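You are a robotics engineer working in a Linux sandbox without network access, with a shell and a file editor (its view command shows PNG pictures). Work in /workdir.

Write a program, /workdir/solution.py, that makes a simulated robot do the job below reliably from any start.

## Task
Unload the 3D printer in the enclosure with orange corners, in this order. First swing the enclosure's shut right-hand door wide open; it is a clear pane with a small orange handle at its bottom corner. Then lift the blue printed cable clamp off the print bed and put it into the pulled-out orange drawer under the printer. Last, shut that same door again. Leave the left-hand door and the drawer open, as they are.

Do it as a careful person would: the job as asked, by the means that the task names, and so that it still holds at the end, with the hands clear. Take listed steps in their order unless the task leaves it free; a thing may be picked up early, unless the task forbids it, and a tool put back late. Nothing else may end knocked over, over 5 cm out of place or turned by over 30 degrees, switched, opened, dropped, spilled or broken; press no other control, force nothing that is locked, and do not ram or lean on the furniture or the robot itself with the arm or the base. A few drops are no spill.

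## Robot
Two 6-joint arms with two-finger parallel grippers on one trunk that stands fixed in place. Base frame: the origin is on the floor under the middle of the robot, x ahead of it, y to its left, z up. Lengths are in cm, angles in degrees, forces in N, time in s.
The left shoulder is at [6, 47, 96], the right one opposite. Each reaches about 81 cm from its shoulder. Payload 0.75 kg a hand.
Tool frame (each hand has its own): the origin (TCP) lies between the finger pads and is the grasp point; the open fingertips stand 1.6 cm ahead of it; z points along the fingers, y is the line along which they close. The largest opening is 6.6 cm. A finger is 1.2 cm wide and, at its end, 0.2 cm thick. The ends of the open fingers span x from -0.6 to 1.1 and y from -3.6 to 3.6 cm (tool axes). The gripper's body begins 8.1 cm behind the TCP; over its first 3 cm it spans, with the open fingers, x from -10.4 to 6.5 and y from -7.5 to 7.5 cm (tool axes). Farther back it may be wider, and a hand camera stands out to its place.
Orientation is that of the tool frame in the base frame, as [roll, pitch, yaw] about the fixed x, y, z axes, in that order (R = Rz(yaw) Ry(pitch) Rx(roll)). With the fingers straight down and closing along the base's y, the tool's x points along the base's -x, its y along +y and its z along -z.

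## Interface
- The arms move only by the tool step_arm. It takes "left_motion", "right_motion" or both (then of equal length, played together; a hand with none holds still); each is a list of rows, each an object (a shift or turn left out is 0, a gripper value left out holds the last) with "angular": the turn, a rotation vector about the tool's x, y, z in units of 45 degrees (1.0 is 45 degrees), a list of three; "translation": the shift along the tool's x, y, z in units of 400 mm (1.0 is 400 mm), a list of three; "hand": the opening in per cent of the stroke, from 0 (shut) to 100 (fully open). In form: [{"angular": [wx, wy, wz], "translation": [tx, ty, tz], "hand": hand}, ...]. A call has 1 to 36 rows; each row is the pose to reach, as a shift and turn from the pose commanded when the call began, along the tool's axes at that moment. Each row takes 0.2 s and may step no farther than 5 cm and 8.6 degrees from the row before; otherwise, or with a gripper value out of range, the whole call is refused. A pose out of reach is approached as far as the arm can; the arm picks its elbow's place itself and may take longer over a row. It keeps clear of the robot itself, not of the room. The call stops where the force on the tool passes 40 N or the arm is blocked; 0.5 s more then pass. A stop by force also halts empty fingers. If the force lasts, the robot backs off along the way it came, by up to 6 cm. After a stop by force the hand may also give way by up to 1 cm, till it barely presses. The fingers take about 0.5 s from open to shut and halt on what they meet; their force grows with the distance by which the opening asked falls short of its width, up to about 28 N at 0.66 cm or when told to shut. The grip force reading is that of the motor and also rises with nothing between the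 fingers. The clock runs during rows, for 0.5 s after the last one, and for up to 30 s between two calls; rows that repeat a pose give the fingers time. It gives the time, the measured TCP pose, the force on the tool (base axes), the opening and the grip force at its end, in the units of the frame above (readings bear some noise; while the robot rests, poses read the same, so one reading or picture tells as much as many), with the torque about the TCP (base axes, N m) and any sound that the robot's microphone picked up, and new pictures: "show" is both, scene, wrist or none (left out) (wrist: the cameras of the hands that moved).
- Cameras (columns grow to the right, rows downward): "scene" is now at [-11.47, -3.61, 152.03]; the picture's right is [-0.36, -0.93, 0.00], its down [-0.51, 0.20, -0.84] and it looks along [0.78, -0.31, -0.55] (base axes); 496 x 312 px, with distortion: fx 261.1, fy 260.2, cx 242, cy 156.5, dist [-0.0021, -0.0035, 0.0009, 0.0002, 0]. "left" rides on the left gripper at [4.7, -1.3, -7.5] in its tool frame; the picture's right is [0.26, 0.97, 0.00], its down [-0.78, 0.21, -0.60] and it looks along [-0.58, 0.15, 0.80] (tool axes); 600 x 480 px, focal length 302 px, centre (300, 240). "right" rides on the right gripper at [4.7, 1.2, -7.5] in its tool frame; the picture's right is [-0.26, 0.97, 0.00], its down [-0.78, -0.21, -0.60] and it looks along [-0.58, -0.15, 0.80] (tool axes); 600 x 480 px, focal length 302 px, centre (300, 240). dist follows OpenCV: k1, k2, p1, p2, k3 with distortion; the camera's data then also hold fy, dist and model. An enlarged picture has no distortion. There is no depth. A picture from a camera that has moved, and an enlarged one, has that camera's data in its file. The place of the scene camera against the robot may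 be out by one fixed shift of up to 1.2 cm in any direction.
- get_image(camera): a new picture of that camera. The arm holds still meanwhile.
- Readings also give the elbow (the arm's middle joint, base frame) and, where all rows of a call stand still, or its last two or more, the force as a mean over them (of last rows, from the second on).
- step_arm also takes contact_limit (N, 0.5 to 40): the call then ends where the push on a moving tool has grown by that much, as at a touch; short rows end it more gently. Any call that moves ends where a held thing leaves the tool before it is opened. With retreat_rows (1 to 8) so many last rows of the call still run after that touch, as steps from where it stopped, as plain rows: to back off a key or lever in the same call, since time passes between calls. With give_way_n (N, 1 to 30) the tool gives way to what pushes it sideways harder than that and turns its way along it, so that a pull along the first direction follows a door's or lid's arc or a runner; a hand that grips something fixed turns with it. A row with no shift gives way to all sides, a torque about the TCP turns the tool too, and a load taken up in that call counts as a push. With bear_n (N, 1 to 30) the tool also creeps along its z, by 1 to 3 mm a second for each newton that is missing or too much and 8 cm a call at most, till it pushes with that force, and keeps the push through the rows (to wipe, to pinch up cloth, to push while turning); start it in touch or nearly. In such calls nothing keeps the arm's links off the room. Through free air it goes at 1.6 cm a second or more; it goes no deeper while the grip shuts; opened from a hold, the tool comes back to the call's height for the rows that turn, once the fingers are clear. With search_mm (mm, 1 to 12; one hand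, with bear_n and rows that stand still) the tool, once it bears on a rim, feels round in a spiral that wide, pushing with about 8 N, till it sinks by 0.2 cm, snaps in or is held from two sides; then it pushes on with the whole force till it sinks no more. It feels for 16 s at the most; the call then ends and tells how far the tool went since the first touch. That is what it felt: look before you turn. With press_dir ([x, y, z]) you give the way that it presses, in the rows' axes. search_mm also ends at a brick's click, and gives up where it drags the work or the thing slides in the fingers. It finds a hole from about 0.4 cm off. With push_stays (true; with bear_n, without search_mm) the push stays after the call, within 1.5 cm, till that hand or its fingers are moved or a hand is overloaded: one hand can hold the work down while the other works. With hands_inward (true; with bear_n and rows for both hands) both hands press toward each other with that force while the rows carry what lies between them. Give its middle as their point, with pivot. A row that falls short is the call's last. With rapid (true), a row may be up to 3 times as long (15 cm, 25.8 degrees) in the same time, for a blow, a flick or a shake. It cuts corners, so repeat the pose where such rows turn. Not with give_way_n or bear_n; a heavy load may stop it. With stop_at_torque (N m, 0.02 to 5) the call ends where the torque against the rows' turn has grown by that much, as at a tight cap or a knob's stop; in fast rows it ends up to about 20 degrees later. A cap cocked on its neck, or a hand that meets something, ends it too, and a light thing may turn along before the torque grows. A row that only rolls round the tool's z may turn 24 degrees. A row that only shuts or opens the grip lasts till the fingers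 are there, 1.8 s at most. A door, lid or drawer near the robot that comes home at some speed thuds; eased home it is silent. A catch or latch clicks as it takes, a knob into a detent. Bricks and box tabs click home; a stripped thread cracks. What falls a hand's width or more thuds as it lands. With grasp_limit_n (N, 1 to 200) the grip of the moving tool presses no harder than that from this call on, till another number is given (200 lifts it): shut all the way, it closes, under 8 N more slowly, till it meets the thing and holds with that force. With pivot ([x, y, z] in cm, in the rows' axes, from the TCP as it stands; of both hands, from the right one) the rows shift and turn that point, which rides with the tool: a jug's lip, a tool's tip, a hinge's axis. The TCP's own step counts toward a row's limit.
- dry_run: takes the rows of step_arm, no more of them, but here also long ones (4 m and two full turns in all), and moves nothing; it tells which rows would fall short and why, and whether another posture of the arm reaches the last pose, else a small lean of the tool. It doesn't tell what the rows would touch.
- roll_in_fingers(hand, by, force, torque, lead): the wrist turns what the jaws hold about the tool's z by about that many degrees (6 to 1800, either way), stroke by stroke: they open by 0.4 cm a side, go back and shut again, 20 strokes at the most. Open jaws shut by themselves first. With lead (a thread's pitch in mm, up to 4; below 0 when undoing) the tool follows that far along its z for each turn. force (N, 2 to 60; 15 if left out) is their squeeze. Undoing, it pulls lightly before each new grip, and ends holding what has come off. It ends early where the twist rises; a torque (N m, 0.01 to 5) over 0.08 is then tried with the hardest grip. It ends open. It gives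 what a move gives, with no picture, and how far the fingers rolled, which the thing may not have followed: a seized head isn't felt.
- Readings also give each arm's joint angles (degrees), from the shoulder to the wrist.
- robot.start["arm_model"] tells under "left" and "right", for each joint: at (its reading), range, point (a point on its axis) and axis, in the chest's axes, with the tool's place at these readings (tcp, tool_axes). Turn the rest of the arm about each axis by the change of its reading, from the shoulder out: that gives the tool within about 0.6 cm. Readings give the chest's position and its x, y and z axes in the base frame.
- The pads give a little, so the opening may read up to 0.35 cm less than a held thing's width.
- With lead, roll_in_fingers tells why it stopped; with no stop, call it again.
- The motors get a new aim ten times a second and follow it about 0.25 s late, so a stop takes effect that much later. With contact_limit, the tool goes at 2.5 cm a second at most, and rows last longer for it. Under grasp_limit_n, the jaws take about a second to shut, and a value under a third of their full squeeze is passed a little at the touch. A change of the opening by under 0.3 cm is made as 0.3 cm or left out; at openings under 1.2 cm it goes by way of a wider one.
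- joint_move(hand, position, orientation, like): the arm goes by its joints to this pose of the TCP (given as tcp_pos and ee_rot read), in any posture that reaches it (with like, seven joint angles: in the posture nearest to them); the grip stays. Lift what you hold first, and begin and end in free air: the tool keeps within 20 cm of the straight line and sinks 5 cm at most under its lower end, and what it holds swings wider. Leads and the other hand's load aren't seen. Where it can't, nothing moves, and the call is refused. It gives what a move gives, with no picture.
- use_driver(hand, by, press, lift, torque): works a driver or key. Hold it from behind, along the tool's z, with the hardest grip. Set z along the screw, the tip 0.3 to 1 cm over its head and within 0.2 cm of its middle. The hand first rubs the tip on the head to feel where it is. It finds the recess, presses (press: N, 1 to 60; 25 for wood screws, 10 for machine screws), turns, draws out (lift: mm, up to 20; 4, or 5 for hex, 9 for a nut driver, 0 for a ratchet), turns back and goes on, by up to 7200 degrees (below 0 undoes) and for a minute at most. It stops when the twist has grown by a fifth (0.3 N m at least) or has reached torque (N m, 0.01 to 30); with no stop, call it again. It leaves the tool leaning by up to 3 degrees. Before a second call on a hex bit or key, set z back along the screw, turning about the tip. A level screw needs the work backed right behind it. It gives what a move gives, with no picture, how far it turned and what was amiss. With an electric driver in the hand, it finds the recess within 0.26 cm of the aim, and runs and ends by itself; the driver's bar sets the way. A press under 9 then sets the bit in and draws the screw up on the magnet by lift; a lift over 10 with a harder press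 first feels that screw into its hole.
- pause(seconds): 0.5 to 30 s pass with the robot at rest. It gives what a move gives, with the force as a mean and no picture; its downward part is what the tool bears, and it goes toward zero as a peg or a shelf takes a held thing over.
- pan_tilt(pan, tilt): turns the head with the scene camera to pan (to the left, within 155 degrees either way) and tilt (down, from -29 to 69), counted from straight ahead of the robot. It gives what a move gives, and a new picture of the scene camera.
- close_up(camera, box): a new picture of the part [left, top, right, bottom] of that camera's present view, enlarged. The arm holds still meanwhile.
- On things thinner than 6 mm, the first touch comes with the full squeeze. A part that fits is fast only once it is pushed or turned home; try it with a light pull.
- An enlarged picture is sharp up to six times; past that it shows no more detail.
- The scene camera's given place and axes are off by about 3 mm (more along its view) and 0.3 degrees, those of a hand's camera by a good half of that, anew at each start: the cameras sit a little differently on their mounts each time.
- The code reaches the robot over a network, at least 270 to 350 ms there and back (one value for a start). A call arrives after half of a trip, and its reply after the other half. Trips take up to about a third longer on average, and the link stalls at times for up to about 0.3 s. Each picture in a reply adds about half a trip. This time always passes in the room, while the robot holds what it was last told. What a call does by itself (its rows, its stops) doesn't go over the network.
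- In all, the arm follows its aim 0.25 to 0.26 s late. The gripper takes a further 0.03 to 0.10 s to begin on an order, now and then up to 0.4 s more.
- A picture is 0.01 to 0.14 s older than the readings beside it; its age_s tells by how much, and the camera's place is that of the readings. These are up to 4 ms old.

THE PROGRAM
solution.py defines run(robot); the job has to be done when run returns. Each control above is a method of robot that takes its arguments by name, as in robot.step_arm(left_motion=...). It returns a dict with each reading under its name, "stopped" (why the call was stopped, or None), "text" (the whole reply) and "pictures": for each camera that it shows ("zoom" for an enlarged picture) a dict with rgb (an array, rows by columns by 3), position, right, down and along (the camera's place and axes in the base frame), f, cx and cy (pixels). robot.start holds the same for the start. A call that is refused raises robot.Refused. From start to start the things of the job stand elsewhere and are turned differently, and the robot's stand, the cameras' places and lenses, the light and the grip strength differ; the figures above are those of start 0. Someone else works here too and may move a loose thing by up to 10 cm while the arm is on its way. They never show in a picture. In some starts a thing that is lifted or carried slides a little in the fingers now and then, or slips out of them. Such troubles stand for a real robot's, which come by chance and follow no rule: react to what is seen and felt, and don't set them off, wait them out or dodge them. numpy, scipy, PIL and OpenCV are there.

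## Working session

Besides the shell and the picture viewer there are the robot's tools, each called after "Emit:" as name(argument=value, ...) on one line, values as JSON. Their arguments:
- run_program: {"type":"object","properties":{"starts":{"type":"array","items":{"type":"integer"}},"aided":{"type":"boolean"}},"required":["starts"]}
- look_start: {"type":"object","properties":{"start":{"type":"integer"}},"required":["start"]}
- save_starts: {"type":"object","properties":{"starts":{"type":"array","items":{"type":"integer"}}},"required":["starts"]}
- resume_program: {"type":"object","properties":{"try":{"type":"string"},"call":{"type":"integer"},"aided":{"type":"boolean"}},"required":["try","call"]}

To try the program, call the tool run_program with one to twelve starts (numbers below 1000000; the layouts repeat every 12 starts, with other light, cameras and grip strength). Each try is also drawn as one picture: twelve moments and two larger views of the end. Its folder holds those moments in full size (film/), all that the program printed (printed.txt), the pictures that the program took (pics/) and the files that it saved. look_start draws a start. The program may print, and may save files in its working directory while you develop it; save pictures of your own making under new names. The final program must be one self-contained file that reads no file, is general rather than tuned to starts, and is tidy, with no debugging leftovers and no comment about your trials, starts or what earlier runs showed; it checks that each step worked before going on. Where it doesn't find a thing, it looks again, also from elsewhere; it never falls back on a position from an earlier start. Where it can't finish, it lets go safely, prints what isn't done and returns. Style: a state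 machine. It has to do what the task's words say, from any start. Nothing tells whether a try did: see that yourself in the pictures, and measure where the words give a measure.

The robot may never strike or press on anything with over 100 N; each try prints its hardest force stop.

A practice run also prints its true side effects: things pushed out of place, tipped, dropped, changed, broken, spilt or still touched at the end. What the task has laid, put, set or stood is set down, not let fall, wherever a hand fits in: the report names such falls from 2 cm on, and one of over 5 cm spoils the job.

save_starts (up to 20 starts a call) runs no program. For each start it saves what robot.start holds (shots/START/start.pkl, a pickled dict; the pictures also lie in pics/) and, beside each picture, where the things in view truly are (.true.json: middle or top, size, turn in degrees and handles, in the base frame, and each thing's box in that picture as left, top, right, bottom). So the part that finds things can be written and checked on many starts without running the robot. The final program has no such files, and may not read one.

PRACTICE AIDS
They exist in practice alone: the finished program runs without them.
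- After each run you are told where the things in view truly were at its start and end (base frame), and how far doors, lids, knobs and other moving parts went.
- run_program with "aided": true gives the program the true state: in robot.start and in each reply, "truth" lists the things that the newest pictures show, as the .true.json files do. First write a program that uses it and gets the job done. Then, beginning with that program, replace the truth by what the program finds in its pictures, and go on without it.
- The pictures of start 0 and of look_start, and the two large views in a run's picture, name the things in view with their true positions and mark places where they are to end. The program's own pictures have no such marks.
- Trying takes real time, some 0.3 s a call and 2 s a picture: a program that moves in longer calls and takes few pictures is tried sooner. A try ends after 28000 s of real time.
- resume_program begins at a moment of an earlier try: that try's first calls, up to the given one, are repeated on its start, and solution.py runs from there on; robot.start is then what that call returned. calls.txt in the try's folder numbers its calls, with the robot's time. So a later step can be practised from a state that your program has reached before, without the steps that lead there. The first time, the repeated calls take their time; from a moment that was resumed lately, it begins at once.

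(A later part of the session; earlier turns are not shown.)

```bash
cd /workdir; cat dev/p2.py
```

```text
# -------------------------------------------------------------------------------------- seeing

PLAIN, ORANGE, TEAL, BLUE, HIDDEN = range(5)


class Solid:
    """A convex part of a model, with the colour it shows."""

    def __init__(self, points, colour):
        self.points, self.colour = np.array(points, float), colour
        hull = ConvexHull(self.points)
        self.facets = hull.equations
        self.planes = np.unique(np.round(hull.equations, 5), axis=0)
        self.edges = np.array([(corner[k - 1], corner[k - 2], i, j)
                               for i, corner in enumerate(hull.simplices)
                               for k, j in enumerate(hull.neighbors[i]) if i < j])

    def moved(self, rot, shift):
        other = copy.copy(self)
        other.points = self.points @ rot.T + shift
        other.facets, other.planes = (
            np.c_[p[:, :3] @ rot.T, p[:, 3] - p[:, :3] @ rot.T @ shift]
            for p in (self.facets, self.planes))
        return other

    def rim(self, eye):
        """The ends of the edges that make its silhouette from the eye."""
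        front = self.facets[:, :3] @ eye + self.facets[:, 3] > 0
        return self.points[self.edges[front[self.edges[:, 2]] != front[self.edges[:, 3]], :2]]

    def depth(self, eye, rays):
        slope = rays @ self.planes[:, :3].T
        slope[np.abs(slope) < 1e-9] = 1e-9
        t = -(self.planes[:, :3] @ eye + self.planes[:, 3]) / slope
        enter, leave = np.where(slope < 0, t, 0).max(1), np.where(slope > 0, t, 1e9).min(1)
        return np.where(enter < leave, enter, np.inf)


def block(colour, *box):
    return Solid(corners(*box), colour)


def moved(solids, rot=np.eye(3), shift=np.zeros(3)):
    return [solid.moved(rot, shift) for solid in solids]


def knob(colour, foot, radius, height):
    """A round control on the printer's sloping panel."""
    ring = turn(2, np.arange(0, 360, 30)) @ vec(radius, 0, 0)
    return Solid(np.r_[ring, ring + vec(0, 0, height)] @ turn(1, -45).T + foot, colour)


def drawer_solids(front, y0, y1):
    lip = [(x, y, z) for x, inset in ((front, 0), (front - 2, 1.25))
           for y in (y0 + inset, y1 - inset) for z in (-10.1, -10.0)]
    return [block(ORANGE, front, front + 22, y0, y1, -10.05, -5.58), Solid(lip, ORANGE)]


LANDMARKS = [
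    Solid([(s + lift, y, s - 0.23) for s in (1.78, 5.48) for y in (6.92, 12.88)
           for lift in (0, 0.02)], TEAL),                       # the printer's name plate
    knob(TEAL, vec(3.7, 28.0, 3.5), 1.03, 1.22),                # dial
    knob(ORANGE, vec(2.81, 15.8, 2.69), 0.77, 0.3),             # stop key
    *drawer_solids(0.25, 21.9, 38.34),                          # shut drawer
    block(ORANGE, 0.54, 5.6, -5.4, 0.0, -7.42, -4.88),          # corner pieces
    block(ORANGE, 0.54, 5.6, 44.2, 49.6, -7.42, -4.88),
    block(ORANGE, 0.54, 5.6, -5.4, 0.0, 0.0, 1.65),
    block(PLAIN, 0.49, 55.6, -5.4, 49.6, -4.88, -0.02),         # table top
    block(PLAIN, 0.7, 5.5, -5.3, -0.1, -40.0, 43.0),            # posts
    block(PLAIN, 0.7, 5.5, 44.3, 49.5, -40.0, -5.0),
    block(PLAIN, 4.8, 29.0, 6.9, 32.0, 6.3, BED_Z)]             # print bed
DRAWER = drawer_solids(0.0, 4.0, 20.58)                         # with its front at x = 0
DOOR = [
    block(ORANGE, -0.47, 0.24, 18.59, 21.79, 0.39, 1.76),       # the handle's block and tab
    Solid([(x, y, z) for x, y in ((-0.47, 18.96), (-0.47, 21.73), (-2.87, 20.54), (-2.87, 21.73))
           for z in (0.43, 1.05)], ORANGE),
    block(ORANGE, -0.54, 0.24, -0.41, 5.02, 0.34, 2.32)]        # lower hinge
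LEFT_DOOR = [Solid(solid.points * vec(1, -1, 1), solid.colour) for solid in DOOR]
CLAMP = [  # along x, standing on z = 0
    block(BLUE, -3.45, 3.45, -0.9, 0.9, 0.0, 1.25),
    block(BLUE, -3.2, -1.55, -1.2, 1.2, 0.0, 1.8),
    block(BLUE, 1.55, 3.2, -1.2, 1.2, 0.0, 1.8)]
FINGERS = [Solid([(x, side * y, z) for z, xs, ys in ((1.75, (-0.7, 1.2), (-0.15, 0.5)),
                                                     (-7.0, (-2.2, 2.3), (-0.15, 5.0)))
                  for x in xs for y in ys], HIDDEN) for side in (-1, 1)]


class View:
    """A picture with its camera's pose, and what in it hides the scene."""

    def __init__(self, picture):
        self.focal = vec(picture["f"], picture.get("fy", picture["f"]))
        self.centre = vec(picture["cx"], picture["cy"])
        self.eye = np.array(picture["position"], float)
        axes = np.c_[picture["right"], picture["down"], picture["along"]]
        self.axes = Rotation.from_matrix(axes).as_matrix()
        self.covers = []
        self.rgb = np.ascontiguousarray(picture["rgb"])
        self.size = vec(*self.rgb.shape[1::-1])
        if picture.get("dist") is not None:
            lens = np.diag([*self.focal, 1.0])
            lens[:2, 2] = self.centre
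            self.rgb = cv2.undistort(self.rgb, lens, np.array(picture["dist"], float))
        r, g, b = cv2.GaussianBlur(self.rgb.astype(np.float32), (0, 0), 0.8).transpose(2, 0, 1)
        self.tint = np.array([0 * r, r - 1.3 * g - 0.2 * b, (g + b) / 2 - 1.25 * r, b - g / 2 - r])
        brightness = np.maximum(np.maximum(r, g), b) + 20
        self.mask = np.clip((self.tint / brightness - 0.1) / 0.15, 0, 1)

    def moved(self, rot, shift):
        other = copy.copy(self)
        other.eye, other.axes = rot @ self.eye + shift, rot @ self.axes
        other.covers = moved(self.covers, rot, shift)
        return other

    def project(self, points):
        local = (points - self.eye) @ self.axes
        return local[..., :2] / np.maximum(local[..., 2:], 1e-3) * self.focal + self.centre

    def inside(self, pixels, border=3):
        return ((pixels > border) & (pixels < self.size - 1 - border)).all(-1)

    def rays(self, pixels):
        return np.c_[(pixels - self.centre) / self.focal, np.ones(len(pixels))] @ self.axes.T

    def on_level(self, pixels, z):
        rays = self.rays(pixels)
        return self.eye + rays * (z - self.eye[2]) / rays[:, 2:]

    def cast(self, solids, pixels):
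        """Which solid each pixel shows (len(solids) for none), its colour and its depth."""
        rays = self.rays(pixels)
        depth = np.array([s.depth(self.eye, rays) for s in solids] + [np.full(len(rays), 1e6)])
        which = depth.argmin(0)
        return which, np.array([s.colour for s in solids] + [PLAIN])[which], depth.min(0)

    @staticmethod
    def sample(layers, colours, pixels):
        layer = np.broadcast_to(colours, pixels.shape[:-1])
        return map_coordinates(layers, [layer, pixels[..., 1], pixels[..., 0]], order=1)


def outline(view, solids, scenery=(), spacing=6):
    """Points on the visible colour boundaries that the solids should show.

    Gives the points, their pixels, the outward normals and the colours inside and outside.
    """
    owner, points, along = [np.zeros(0, int)], [np.zeros((0, 3))], [np.zeros((0, 3))]
    for k, solid in enumerate(solids):
        for ends in solid.rim(view.eye):
            count = int(min(80, np.linalg.norm(np.diff(view.project(ends), axis=0)) / spacing)) + 1
            points.append(ends[0] + np.outer((np.arange(count) + 0.5) / count, ends[1] - ends[0]))
            along.append(np.tile(ends[1] - ends[0], (count, 1)))
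            owner.append(np.full(count, k))
    owner, points, along = (np.concatenate(a) for a in (owner, points, along))
    keep = ((points - view.eye) @ view.axes[:, 2] > 2) & view.inside(view.project(points))
    owner, points, along = owner[keep], points[keep], along[keep]
    pixels = view.project(points)
    normals = (view.project(points + 1e-4 * along) - pixels)[:, ::-1] * vec(1, -1)
    middles = np.array([solid.points.mean(0) for solid in solids])[owner]
    inward = view.project(points + 1e-3 * (middles - points)) - pixels
    normals *= (-np.sign((inward * normals).sum(1))
                / (np.linalg.norm(normals, axis=1) + 1e-12))[:, None]
    everything = [*solids, *scenery, *view.covers]
    (_, deep, _), (shown, inner, _), (_, outer, _), (_, far, _) = (
        view.cast(everything, pixels + offset * normals) for offset in (-2.5, -0.3, 0.3, 2.5))
    keep = (shown == owner) & (deep == inner) & (far == outer) & (outer != inner)
    keep &= outer != HIDDEN
    return points[keep], pixels[keep], normals[keep], inner[keep], outer[keep]


def contrast(view, layers, boundary, offsets):
    """How much more of the inner colour than of the outer shows along the boundary's normals."""
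    _, pixels, normals, inner, outer = boundary
    probes = pixels[:, None] + normals[:, None] * offsets[:, None]
    return view.sample(layers, inner[:, None], probes) - view.sample(layers, outer[:, None], probes)


def nearest_edges(view, boundary, reach):
    """How far along each normal the picture has its edge, and whether it has one."""
    offsets = np.arange(-reach - 3, reach + 3.1, 0.5)
    tint, mask = (contrast(view, layers, boundary, offsets) for layers in (view.tint, view.mask))
    drop, offsets = tint[:, 4:-8] - tint[:, 8:-4], offsets[6:-6]
    score = np.where(mask[:, :-12] - mask[:, 12:] > 0.5, np.maximum(drop, 0), 0)
    score = score * np.exp(-0.5 * (offsets / reach) ** 2)
    peak = score.max(1)
    near = np.abs(offsets - offsets[score.argmax(1)][:, None]) <= 1.5
    weight = score * near * (score > 0.6 * peak[:, None])
    return weight @ offsets / (weight.sum(1) + 1e-9), peak > 3


def agreement(view, solids, scenery=(), slack=3.0):
    """How many of the solids' boundary points the picture bears out, and how many there are."""
    boundary = outline(view, solids, scenery, spacing=3)
    sides = contrast(view, view.mask, boundary, vec(-slack, slack))
    return (sides[:, 0] - sides[:, 1]).sum(), len(sides)


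def picture_shift(view, solids, reach=80, cell=4):
    """The shift in pixels that best lays the solids' colours on the picture's."""
    width, height = (view.size // cell).astype(int)
    pad = reach // cell
    rows, columns = grid(range(-pad, height + pad), range(-pad, width + pad))
    pixels = (np.c_[columns, rows] + 0.5) * cell - 0.5
    expected, covered = (view.cast(some, pixels)[1].reshape(height + 2 * pad, -1)
                         for some in (solids, view.covers))
    score = 0
    for colour in {solid.colour for solid in solids} - {PLAIN}:
        pattern = (expected == colour).astype(np.float32)
        pattern -= cv2.GaussianBlur(pattern, (0, 0), 5)
        seen = cv2.resize(view.mask[colour, :height * cell, :width * cell], (width, height),
                          interpolation=cv2.INTER_AREA) * (covered[pad:-pad, pad:-pad] != HIDDEN)
        score = score + cv2.matchTemplate(pattern, seen.astype(np.float32), cv2.TM_CCORR)
    row, column = np.unravel_index(score.argmax(), score.shape)
    return (pad - vec(column, row)) * cell


class Fit:
    """The small motion about a pivot that lays a model's outline on a picture.

    spread gives the expected size of the motion: three shifts, then three turns.
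    """

    def __init__(self, view, solids, pivot, spread, scenery=(), search=True):
        self.pivot, self.motion = pivot, np.zeros(6)
        prior = np.diag(1 / np.array(spread, float) ** 2)
        self.information, self.support, self.share = prior, 0, 0.0
        points = outline(view, solids, scenery)[0]
        if len(points) < 10:
            return
        if search:
            slopes = self.slopes(view, points)[1].reshape(-1, 6)
            shift, weight = np.tile(picture_shift(view, solids), len(points)), 0.04 / len(points)
            self.motion = np.linalg.solve(weight * slopes.T @ slopes + prior,
                                          weight * slopes.T @ shift)
        for reach in (20, 20, 14, 14, 9, 9, 6, 4, 3)[0 if search else 2:]:
            rot, shift = self.transform()
            boundary = outline(view, moved(solids, rot, shift), scenery)
            offsets, found = nearest_edges(view, boundary, reach)
            points, pixels, normals = (a[found] for a in boundary[:3])
            points, edges = (points - shift) @ rot, pixels + normals * offsets[found, None]
            scale = max(reach / 4, 1.0)
            for _ in range(4):
                pixels, slopes = self.slopes(view, points)
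                miss = ((edges - pixels) * normals).sum(1)
                slopes = np.einsum("ij,ijk->ik", normals, slopes)
                weight = 1 / (1 + (miss / scale) ** 2) ** 2 / (8 * scale ** 2)
                self.information = slopes.T * weight @ slopes + prior
                self.motion = self.motion + np.linalg.solve(
                    self.information, slopes.T @ (weight * miss) - prior @ self.motion)
        self.support = int((np.abs(miss) < 1.5).sum())
        self.share = self.support / max(len(found), 1)

    def transform(self, motion=None):
        motion = self.motion if motion is None else motion
        rot = from_rotvec(motion[3:])
        return rot, self.pivot - rot @ self.pivot + motion[:3]

    def inverse(self):
        rot, shift = self.transform()
        return rot.T, -rot.T @ shift

    def slopes(self, view, points):
        def pixels(motion):
            rot, shift = self.transform(motion)
            return view.project(points @ rot.T + shift)
        now = pixels(self.motion)
        return now, np.stack([(pixels(self.motion + 1e-3 * d) - now) / 1e-3 for d in np.eye(6)], -1)


def search_enclosure(view):
    """The enclosure's rough x, y, z and yaw in the base frame, from a whole scene picture."""
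    marks = [  # colour, weight, box
        (TEAL, 2.0, (2.3, 2.3, 7.5, 12.3, 2.1, 2.1)), (TEAL, 1.0, (3.2, 3.2, 28, 28, 4.0, 4.0)),
        (ORANGE, 1.0, (-1.5, -0.3, 20, 21.3, 1.0, 1.0)), (ORANGE, 1.0, (0, 0, -4, 4, 1.0, 1.0)),
        (ORANGE, 1.5, (0.2, 0.2, 23, 37, -9, -6.5)), (ORANGE, 1.5, (-6, -3, 5, 19.5, -6, -6)),
        (ORANGE, 1.0, (0.5, 0.5, -4.5, -1, -6.5, -6)), (ORANGE, -2.0, (0.5, 0.5, 0, 16, -4, -2)),
        (ORANGE, -1.5, (0.5, 0.5, 24, 40, -4, -1)), (ORANGE, -1.0, (-9, -6, 24, 36, -9, -9))]
    layers = np.array([cv2.GaussianBlur(layer, (0, 0), 1.2) for layer in view.mask])
    x, y = grid(np.arange(25, 85, 0.8), np.arange(-70, 45, 0.8))
    places, best = np.c_[x, y, np.full(len(x), TABLE_HEIGHT)], (-np.inf, None)
    for yaw in range(-30, 31, 3):
        score = 0
        for colour, weight, box in marks:
            points = np.unique(np.r_[corners(*box), [corners(*box).mean(0)]], axis=0)
            pixels = view.project(places[:, None] + points @ turn(2, yaw).T)
            score = score + weight * view.sample(layers, colour, pixels).mean(1)
        if score.max() > best[0]:
            best = score.max(), vec(*places[score.argmax()], yaw)
    return best[1]


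def best_setting(view, model, settings, scenery, slack=3.0):
    """The setting of a moving part that the picture bears out best, or None if it bears out none."""
    scores = np.array([agreement(view, model(value), scenery, slack) for value in settings])
    top = scores[:, 0].argmax()
    if scores[top, 0] < max(8, 0.4 * scores[top, 1]):
        return None
    near = slice(max(top - 2, 0), top + 3)
    weight = np.maximum(scores[near, 0] - 0.8 * scores[top, 0], 0)
    return float(weight @ settings[near] / weight.sum())
```

```bash
cd /workdir; cat dev/lib.py; echo ------; cat dev/t1.py; echo -----; cat dev/t2.py; echo -----; cat dev/t3.py; echo ----; cat dev/t4.py; echo ---; cat dev/sheet.py; cat dev/e3.py
```

```text
import numpy as np, pickle, cv2
from scipy.spatial.transform import Rotation as Rot
np.set_printoptions(precision=2,suppress=True,linewidth=160)
A=lambda *a:np.array(a,float)
def Rz(d): return Rot.from_euler('z',d,degrees=True).as_matrix()
def Ry(d): return Rot.from_euler('y',d,degrees=True).as_matrix()
def Rx(d): return Rot.from_euler('x',d,degrees=True).as_matrix()
def rpy(R): return Rot.from_matrix(R).as_euler('xyz',degrees=True)
def from_rpy(e): return Rot.from_euler('xyz',e,degrees=True).as_matrix()
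def rv(R): return np.degrees(Rot.from_matrix(R).as_rotvec())
def from_rv(v): return Rot.from_rotvec(np.radians(v)).as_matrix()
def aim(heading,dip,roll=0): return Rz(heading)@Ry(90+dip)@Rz(roll)
SH={'left':A(6,47,96),'right':A(6,-47,96)}
LO=A(-175,-104,2,-175,-105,-175); HI=A(175,70,178,175,126,175)
def ik(hand,p,R,flip=False):
    w=p-19.97*R[:,2]-SH[hand]
    a1=np.arctan2(w[1],w[0]); r=np.hypot(w[0],w[1]); d=np.hypot(r,w[2])
    L1=np.hypot(5.955,30); o=np.arctan2(5.955,30); L2=30.
    c=(d*d-L1*L1-L2*L2)/(2*L1*L2)
    if abs(c)>1: return None
    e=np.arccos(c); up=np.arctan2(r,w[2])-np.arctan2(L2*np.sin(e),L1+L2*np.cos(e))
    a2=up-o; a3=e+o
    M=(Rz(np.degrees(a1))@Ry(np.degrees(a2+a3))).T@R
    a5=np.arccos(np.clip(M[2,2],-1,1)); a4=np.arctan2(M[1,2],M[0,2]); a6=np.arctan2(M[2,1],-M[2,0])
    q=np.degrees([a1,a2,a3,a4,a5,a6])
    if flip: q[3]=(q[3]+360)%360-180; q[4]*=-1; q[5]=(q[5]+360)%360-180
    return q
def like(hand,q):
    s=-1 if hand=='left' else 1
    return [s*q[0],q[1],0,q[2],s*q[3],q[4],s*q[5]]
def proj(c,p):
    d=np.asarray(p)-c['position']; z=d@c['along']
    return np.stack([c['cx']+c['f']*(d@c['right'])/z, c['cy']+c.get('fy',c['f'])*(d@c['down'])/z],-1)
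def ray(c,u,v):
    d=c['along']+c['right']*(u-c['cx'])/c['f']+c['down']*(v-c['cy'])/c.get('fy',c['f'])
    return d/np.linalg.norm(d)
class Arm:
    def __init__(s,robot,hand):
        s.robot=robot; s.h=hand; s.take(robot.start); s.cp,s.cR=s.p.copy(),s.R.copy()
    def take(s,r):
        s.r=r; s.p=np.array(r[s.h+'_tcp_pos']); s.R=from_rpy(r[s.h+'_ee_rot']); s.F=np.array(r[s.h+'_wrist_force']); s.w=r[s.h+'_grip_width']; s.q=np.array(r[s.h+'_joint angles'])
    def log(s,tag=''):
        print(f"{tag} t={s.r['t']:.1f} p={s.p} off={s.p-s.cp} rot_off={rv(s.R@s.cR.T)} F={s.F} w={s.w} g={s.r[s.h+'_gripper_force']} q={s.q} stop={s.r['stopped']}")
    def jm(s,p,R,flip=False):
        q=ik(s.h,p,R,flip)
        r=s.robot.joint_move(hand=s.h,position=list(map(float,p)),orientation=list(map(float,rpy(R))),like=list(map(float,like(s.h,q))))
        s.cp,s.cR=np.array(p,float),R; s.take(r); s.log('jm'); return r
    def path(s,poses,hand=None,step=3.,turn=7.,hold=0,**kw):
        pts=[]; p0,R0=s.cp,s.cR
        for p,R in poses:
            v=rv(R0.T@R); n=max(1,int(np.ceil(max(np.linalg.norm(p-p0)/step,np.linalg.norm(v)/turn))))
            pts+=[(p0+(p-p0)*k/n,R0@from_rv(v*k/n)) for k in range(1,n+1)]; p0,R0=p,R
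        pts+=[pts[-1]]*hold
        while pts:
            ch,pts=pts[:36],pts[36:]
            rows=[{'translation':(s.cR.T@(p-s.cp)/40).tolist(),'angular':(rv(s.cR.T@R)/45).tolist()} for p,R in ch]
            if hand is not None:
                for r in rows: r['hand']=hand
            k=dict(kw)
            if pts: k.pop('show',None)
            r=s.robot.step_arm(**{s.h+'_motion':rows},**k)
            s.cp,s.cR=ch[-1]; s.take(r); s.log('mv')
            if r['stopped']: print(r['text']); break
        return r
    def go(s,p,R=None,**kw): return s.path([(np.array(p,float),s.cR if R is None else R)],**kw)
def truth(r): return {t['name']:t for t in r['truth']}
------
from p1 import *
import pickle,time
np.set_printoptions(precision=1,suppress=True,linewidth=200)
LIM=np.array([[-175,175],[-104,70],[2,178],[-175,175],[-105,126],[-175,175]],float)
STANDS=[(54.4,-19.6),(49.4,-19.6),(49.4,-14.6),(49.4,-9.6),(44.4,-24.6),(44.4,5.4),(49.4,10.4)]
def arm(h,s): return ArmModel(vec(6,47 if h=='L' else -47,96),LIM.copy(),(*s,93,0))
if __name__=='__main__':
    d=pickle.load(open('../shots/7/start.pkl','rb'))['pictures']['scene']
    for u,v in [(100,284),(370,259)]:
        r=d['along']+d['right']*(u-d['cx'])/d['f']+d['down']*(v-d['cy'])/d['f']; print('beam',d['position']+r*(83.3-d['position'][2])/r[2])
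    TH=np.arange(0,131,10.)
    for s in STANDS:
        for h in 'LR':
            m=arm(h,s); out=[];out2=[]
            for th in TH:
                rel,dip,roll=grid(np.arange(-40,41,10),(15,20,25),(-90,90))
                q=m.solve(turn(2,th)@vec(-2.4,21,.9)+0*rel[:,None],aim(th+rel,dip,roll)); out.append(m.clearance(q,th,2.5,True).max())
                rel,dip,roll,z=grid(np.arange(-40,41,10),(20,30,40,50),(0,180),(4,8,14))
                q=m.solve(apply(turn(2,th),np.c_[0*z,21+0*z,z]),aim(th-90+rel,dip,roll)); out2.append(m.clearance(q,th,4,True).max())
            print(s,h,'pinch',np.array(out)); print('               cage ',np.array(out2))
-----
from t1 import *
CL={0:(8.6,23.7,-105),1:(13.8,12.7,-140),2:(8.6,28,-108),3:(9.5,15,-43),4:(17.1,28,-154),5:(6.5,26,-127),6:(10.6,17.8,-66),7:(10.8,21.3,26),8:(14.3,24.1,58),9:(14.4,16.3,-77),10:(11,18.5,64),11:(14.3,21.8,-90)}
ST={0:0,1:6,2:1,3:1,4:5,5:1,6:2,7:3,8:4,9:5,10:5,11:4}
def best(m,x,y,yaw,door,lean=(0,),tilts=(-45,-30,-15,0,15,30,45)):
    side,tilt,ln=grid((0,180),tilts,lean)
    R=turn(2,yaw+90+side)@turn(0,ln)@turn(1,180+tilt)
    q=m.solve(vec(x,y,8.3)+0*side[:,None],R); c=m.clearance(q,door,5,True); k=c.argmax()
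    return c[k],tilt[k],ln[k],q[k]
if __name__=='__main__':
    for n,(x,y,yaw) in CL.items():
        s=STANDS[ST[n]]
        print(n,s,(x,y,yaw),*[f"| {h} "+' '.join('%.1f(%d)'%best(arm(h,s),x,y,yaw,d)[:2] for d in (105,115,125)) for h in 'LR'])
    for s in STANDS:
        for h in 'LR':
            if h=='R' and s[1]>0: continue
            m=arm(h,s)
            print(s,h,'worst over yaw, door 122; rows x=7,13,19,24; cols y=10,16,22,29:',*[np.array([min(best(m,x,y,yaw,122,(-20,0,20))[0] for yaw in range(0,180,30)) for y in (10,16,22,29)]) for x in (7,13,19,24)])
-----
from t2 import *
def table(m,x,y,ax,door):
    psi,dip,off=grid(np.arange(-90,91,3),(20,24,28,32,36,40,45,50,60,70,80),(-2.5,0,2.5))
    z=BED_Z+.25+1.6*np.sin(np.radians(dip))+1.1*np.cos(np.radians(dip))
    p=np.c_[x+off*np.cos(np.radians(ax)),y+off*np.sin(np.radians(ax)),z]
    q=m.solve(p,aim(psi,dip)); c=m.clearance(q,door,5,True); mu=abs((psi-ax+90)%180-90)
    out=''
    for lim in (6,15,30,45,60,90):
        cc=np.where(mu<=lim,c,-np.inf); k=cc.argmax(); out+=f' {lim}:{cc[k]:.1f}(d{dip[k]:.0f},o{off[k]:.0f})' if cc[k]>-1 else f' {lim}:-'
    return out
if __name__=='__main__':
  for n,(x,y,yaw) in CL.items():
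    s=STANDS[ST[n]]
    for h in 'LR':
        if s[1]<0: print(n,h,table(arm(h,s),x,y,yaw+90,128))
----
from sol import *
import pickle,json,time
np.set_printoptions(precision=2,suppress=True,linewidth=200)
for s in range(12):
    d=pickle.load(open(f'../shots/{s}/start.pkl','rb')); T={t['name']:t for t in json.load(open(f'../shots/{s}/pics/000_scene.true.json'))['things']}
    t=time.time(); v=View(d['pictures']['scene']); site=search_enclosure(v); t1=time.time()-t
    R=turn(2,-site[3]); v=v.moved(R,-R@site[:3])
    f=Fit(v,LANDMARKS+DOOR,vec(0,20,0),(1.5,1.5,1,.3,.3,3),search=False); v=v.moved(*f.inverse())
    dr=best_setting(v,lambda x:moved(DRAWER,shift=vec(x,0,0)),np.arange(-16,-6,.3),LANDMARKS,2)
    ld=best_setting(v,lambda a:moved(LEFT_DOOR,turn(2,-a),vec(0,44.2,0)),np.arange(60,131,1.5),LANDMARKS,1.5)
    rd=best_setting(v,lambda a:moved(DOOR,turn(2,a)),np.arange(-3,131,1.5),LANDMARKS+moved(DRAWER,shift=vec(-12.75,0,0)),1.5)
    print(s,site[:3]-T['orange enclosure right door']['pivot'],site[3],f.motion,f.support,round(f.share,2),'drawer',dr and round(dr,2),'left',ld and round(ld,1),'right',rd and round(rd,1),round(t1,1),round(time.time()-t,1))
---
import sys,pickle,cv2,numpy as np
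def sheet(ims,cols,out,size=(600,480),tags=None):
    T=[]
    for i,im in enumerate(ims):
        t=np.zeros((size[1],size[0],3),np.uint8); s=min(size[0]/im.shape[1],size[1]/im.shape[0])
        r=cv2.resize(im,None,fx=s,fy=s,interpolation=cv2.INTER_AREA if s<1 else cv2.INTER_CUBIC)[:size[1],:size[0]]; t[:r.shape[0],:r.shape[1]]=r
        cv2.putText(t,str(tags[i] if tags else i),(5,20),0,0.6,(0,255,255),2); T.append(t)
    while len(T)%cols: T.append(np.zeros_like(T[0]))
    cv2.imwrite(out,np.vstack([np.hstack(T[i:i+cols]) for i in range(0,len(T),cols)]))
if __name__=='__main__':
    v=pickle.load(open(sys.argv[1],'rb'))
    if len(sys.argv)>2: v=[v[int(i)] for i in sys.argv[2].split(',')]
    sheet([c['rgb'][:,:,::-1] for c in v],3,'/workdir/tmp/a.png',tags=[c.get('tag','') for c in v])
def run(robot):
    a=Arm(robot,'left'); out=[]
    robot.pan_tilt(pan=55,tilt=30)
    for t,p,R,hand in [('a',A(22,62,118),aim(55,70,90),100),('b',A(22,66,118),aim(55,80,0),100),('c',A(22,66,118),aim(55,80,-90),100),('d',A(30,74,120),aim(20,20,0),100),('e',A(30,74,120),aim(20,20,-60),0),('f',A(10,82,122),aim(90,10,0),0)]:
        print(t,ik('left',p,R))
        a.go(p,R,hold=3,hand=hand)
        c=robot.get_image(camera='scene')['pictures']['scene']; u,v=proj(c,a.p-10*a.R[:,2])
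        z=robot.close_up(camera='scene',box=[int(u-70),int(v-48),int(u+70),int(v+48)])['pictures']['zoom']
        z.update(tag=t,p=a.p,R=a.R,q=a.q,w=a.w); out.append(z)
        if t in 'df': c.update(tag='s'+t,p=a.p,R=a.R,q=a.q,w=a.w); out.append(c)
        if t in 'e': 
            c=robot.get_image(camera='left')['pictures']['left']; c.update(tag='w'+t,p=a.p,R=a.R,q=a.q,w=a.w); out.append(c)
    pickle.dump(out,open('views.pkl','wb'))
```

View /workdir/start0/pics/000_scene.png

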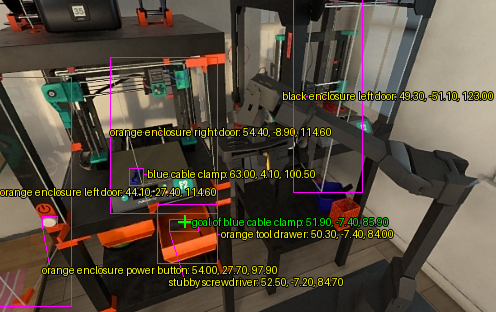

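```bash
cd /workdir; python3 -c "
import json
d=json.load(open('shots/0/pics/000_scene.true.json'))
for k,v in d.items():
    if k=='things':
        for t in v: print(t)
    else: print(k,v)
"; ls runs/005_start1 runs/005_start1/* | head -50; cd dev; python3 sheet.py ../runs/005_start1/views.pkl
```

```text
time_s 0.0
{'name': 'orange enclosure right door', 'centre': [54.4, -8.9, 114.6], 'handles': [[52.5, 1.2, 93.6]], 'moves': 'turns', 'axis': [0.0, 0.0, 1.0], 'pivot': [54.4, -19.6, 93.0], 'now': 0.0, 'shut_open': [0.0, 130.0], 'box': [110, 57, 217, 213]}
{'name': 'blue cable clamp', 'centre': [63.0, 4.1, 100.5], 'size': [2.5, 7.0, 1.9], 'yaw': -105.0, 'tilt': 0, 'foot_top_z': [99.5, 101.4], 'box': [129, 168, 143, 185]}
{'name': 'orange tool drawer', 'centre': [50.3, -7.4, 84.0], 'handles': [[40.7, -7.4, 82.9]], 'moves': 'slides', 'axis': [-1.0, 0.0, 0.0], 'now': 13.0, 'shut_open': [0.0, 16.0], 'box': [157, 204, 217, 263]}
{'name': 'orange enclosure left door', 'centre': [44.1, 27.4, 114.6], 'handles': [[34.8, 31.8, 93.6]], 'moves': 'turns', 'axis': [0.0, 0.0, -1.0], 'pivot': [54.4, 24.6, 93.0], 'now': 105.0, 'shut_open': [0.0, 130.0], 'box': [-15, 77, 71, 306]}
{'name': 'orange enclosure power button', 'centre': [54.0, 27.7, 97.9], 'handles': [[53.4, 27.7, 97.9]], 'moves': 'slides', 'axis': [1.0, 0.0, 0.0], 'now': -0.0, 'shut_open': [0.0, 0.3], 'box': [42, 216, 57, 227]}
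{'name': 'black enclosure left door', 'centre': [49.3, -51.1, 123.0], 'handles': [[38.3, -49.3, 117.4]], 'moves': 'turns', 'axis': [0.0, 0.0, -1.0], 'pivot': [59.0, -52.6, 96.9], 'now': 99.0, 'shut_open': [0.0, 130.0], 'box': [293, -2, 362, 192]}
{'name': 'hex key', 'centre': [46.0, -7.2, 83.3], 'size': [9.5, 3.6, 0.5], 'yaw': -86.0, 'tilt': 0, 'foot_top_z': [83.1, 83.6], 'handles': [[44.4, -6.4, 83.3]]}
{'name': 'stubby screwdriver', 'centre': [52.5, -7.2, 84.7], 'size': [9.5, 3.6, 3.3], 'yaw': -95.0, 'tilt': 0, 'foot_top_z': [83.1, 86.4], 'handles': [[52.7, -4.6, 84.7]], 'box': [169, 219, 198, 231]}
runs/005_start1/calls.txt
runs/005_start1/film.png
runs/005_start1/printed.txt
runs/005_start1/solution.py
runs/005_start1/views.pkl

runs/005_start1:
calls.txt
film
film.png
pics
printed.txt
solution.py
views.pkl

runs/005_start1/film:
00_0s.png
01_3s.png
02_3s.png
03_8s.png
04_16s.png
05_23s.png
06_23s.png
07_32s.png
08_39s.png
09_46s.png
10_46s.png
11_50s.png

runs/005_start1/pics:
000_left.json
000_left.png
000_right.json
000_right.png
000_scene.json
000_scene.png
002_scene.json
002_scene.png
003_zoom.json
003_zoom.png
004_zoom.json
004_zoom.png
005_zoom.json
005_zoom.png
006_zoom.json
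006_zoom.png
007_zoom.json
007_zoom.png
008_zoom.json
008_zoom.png
```

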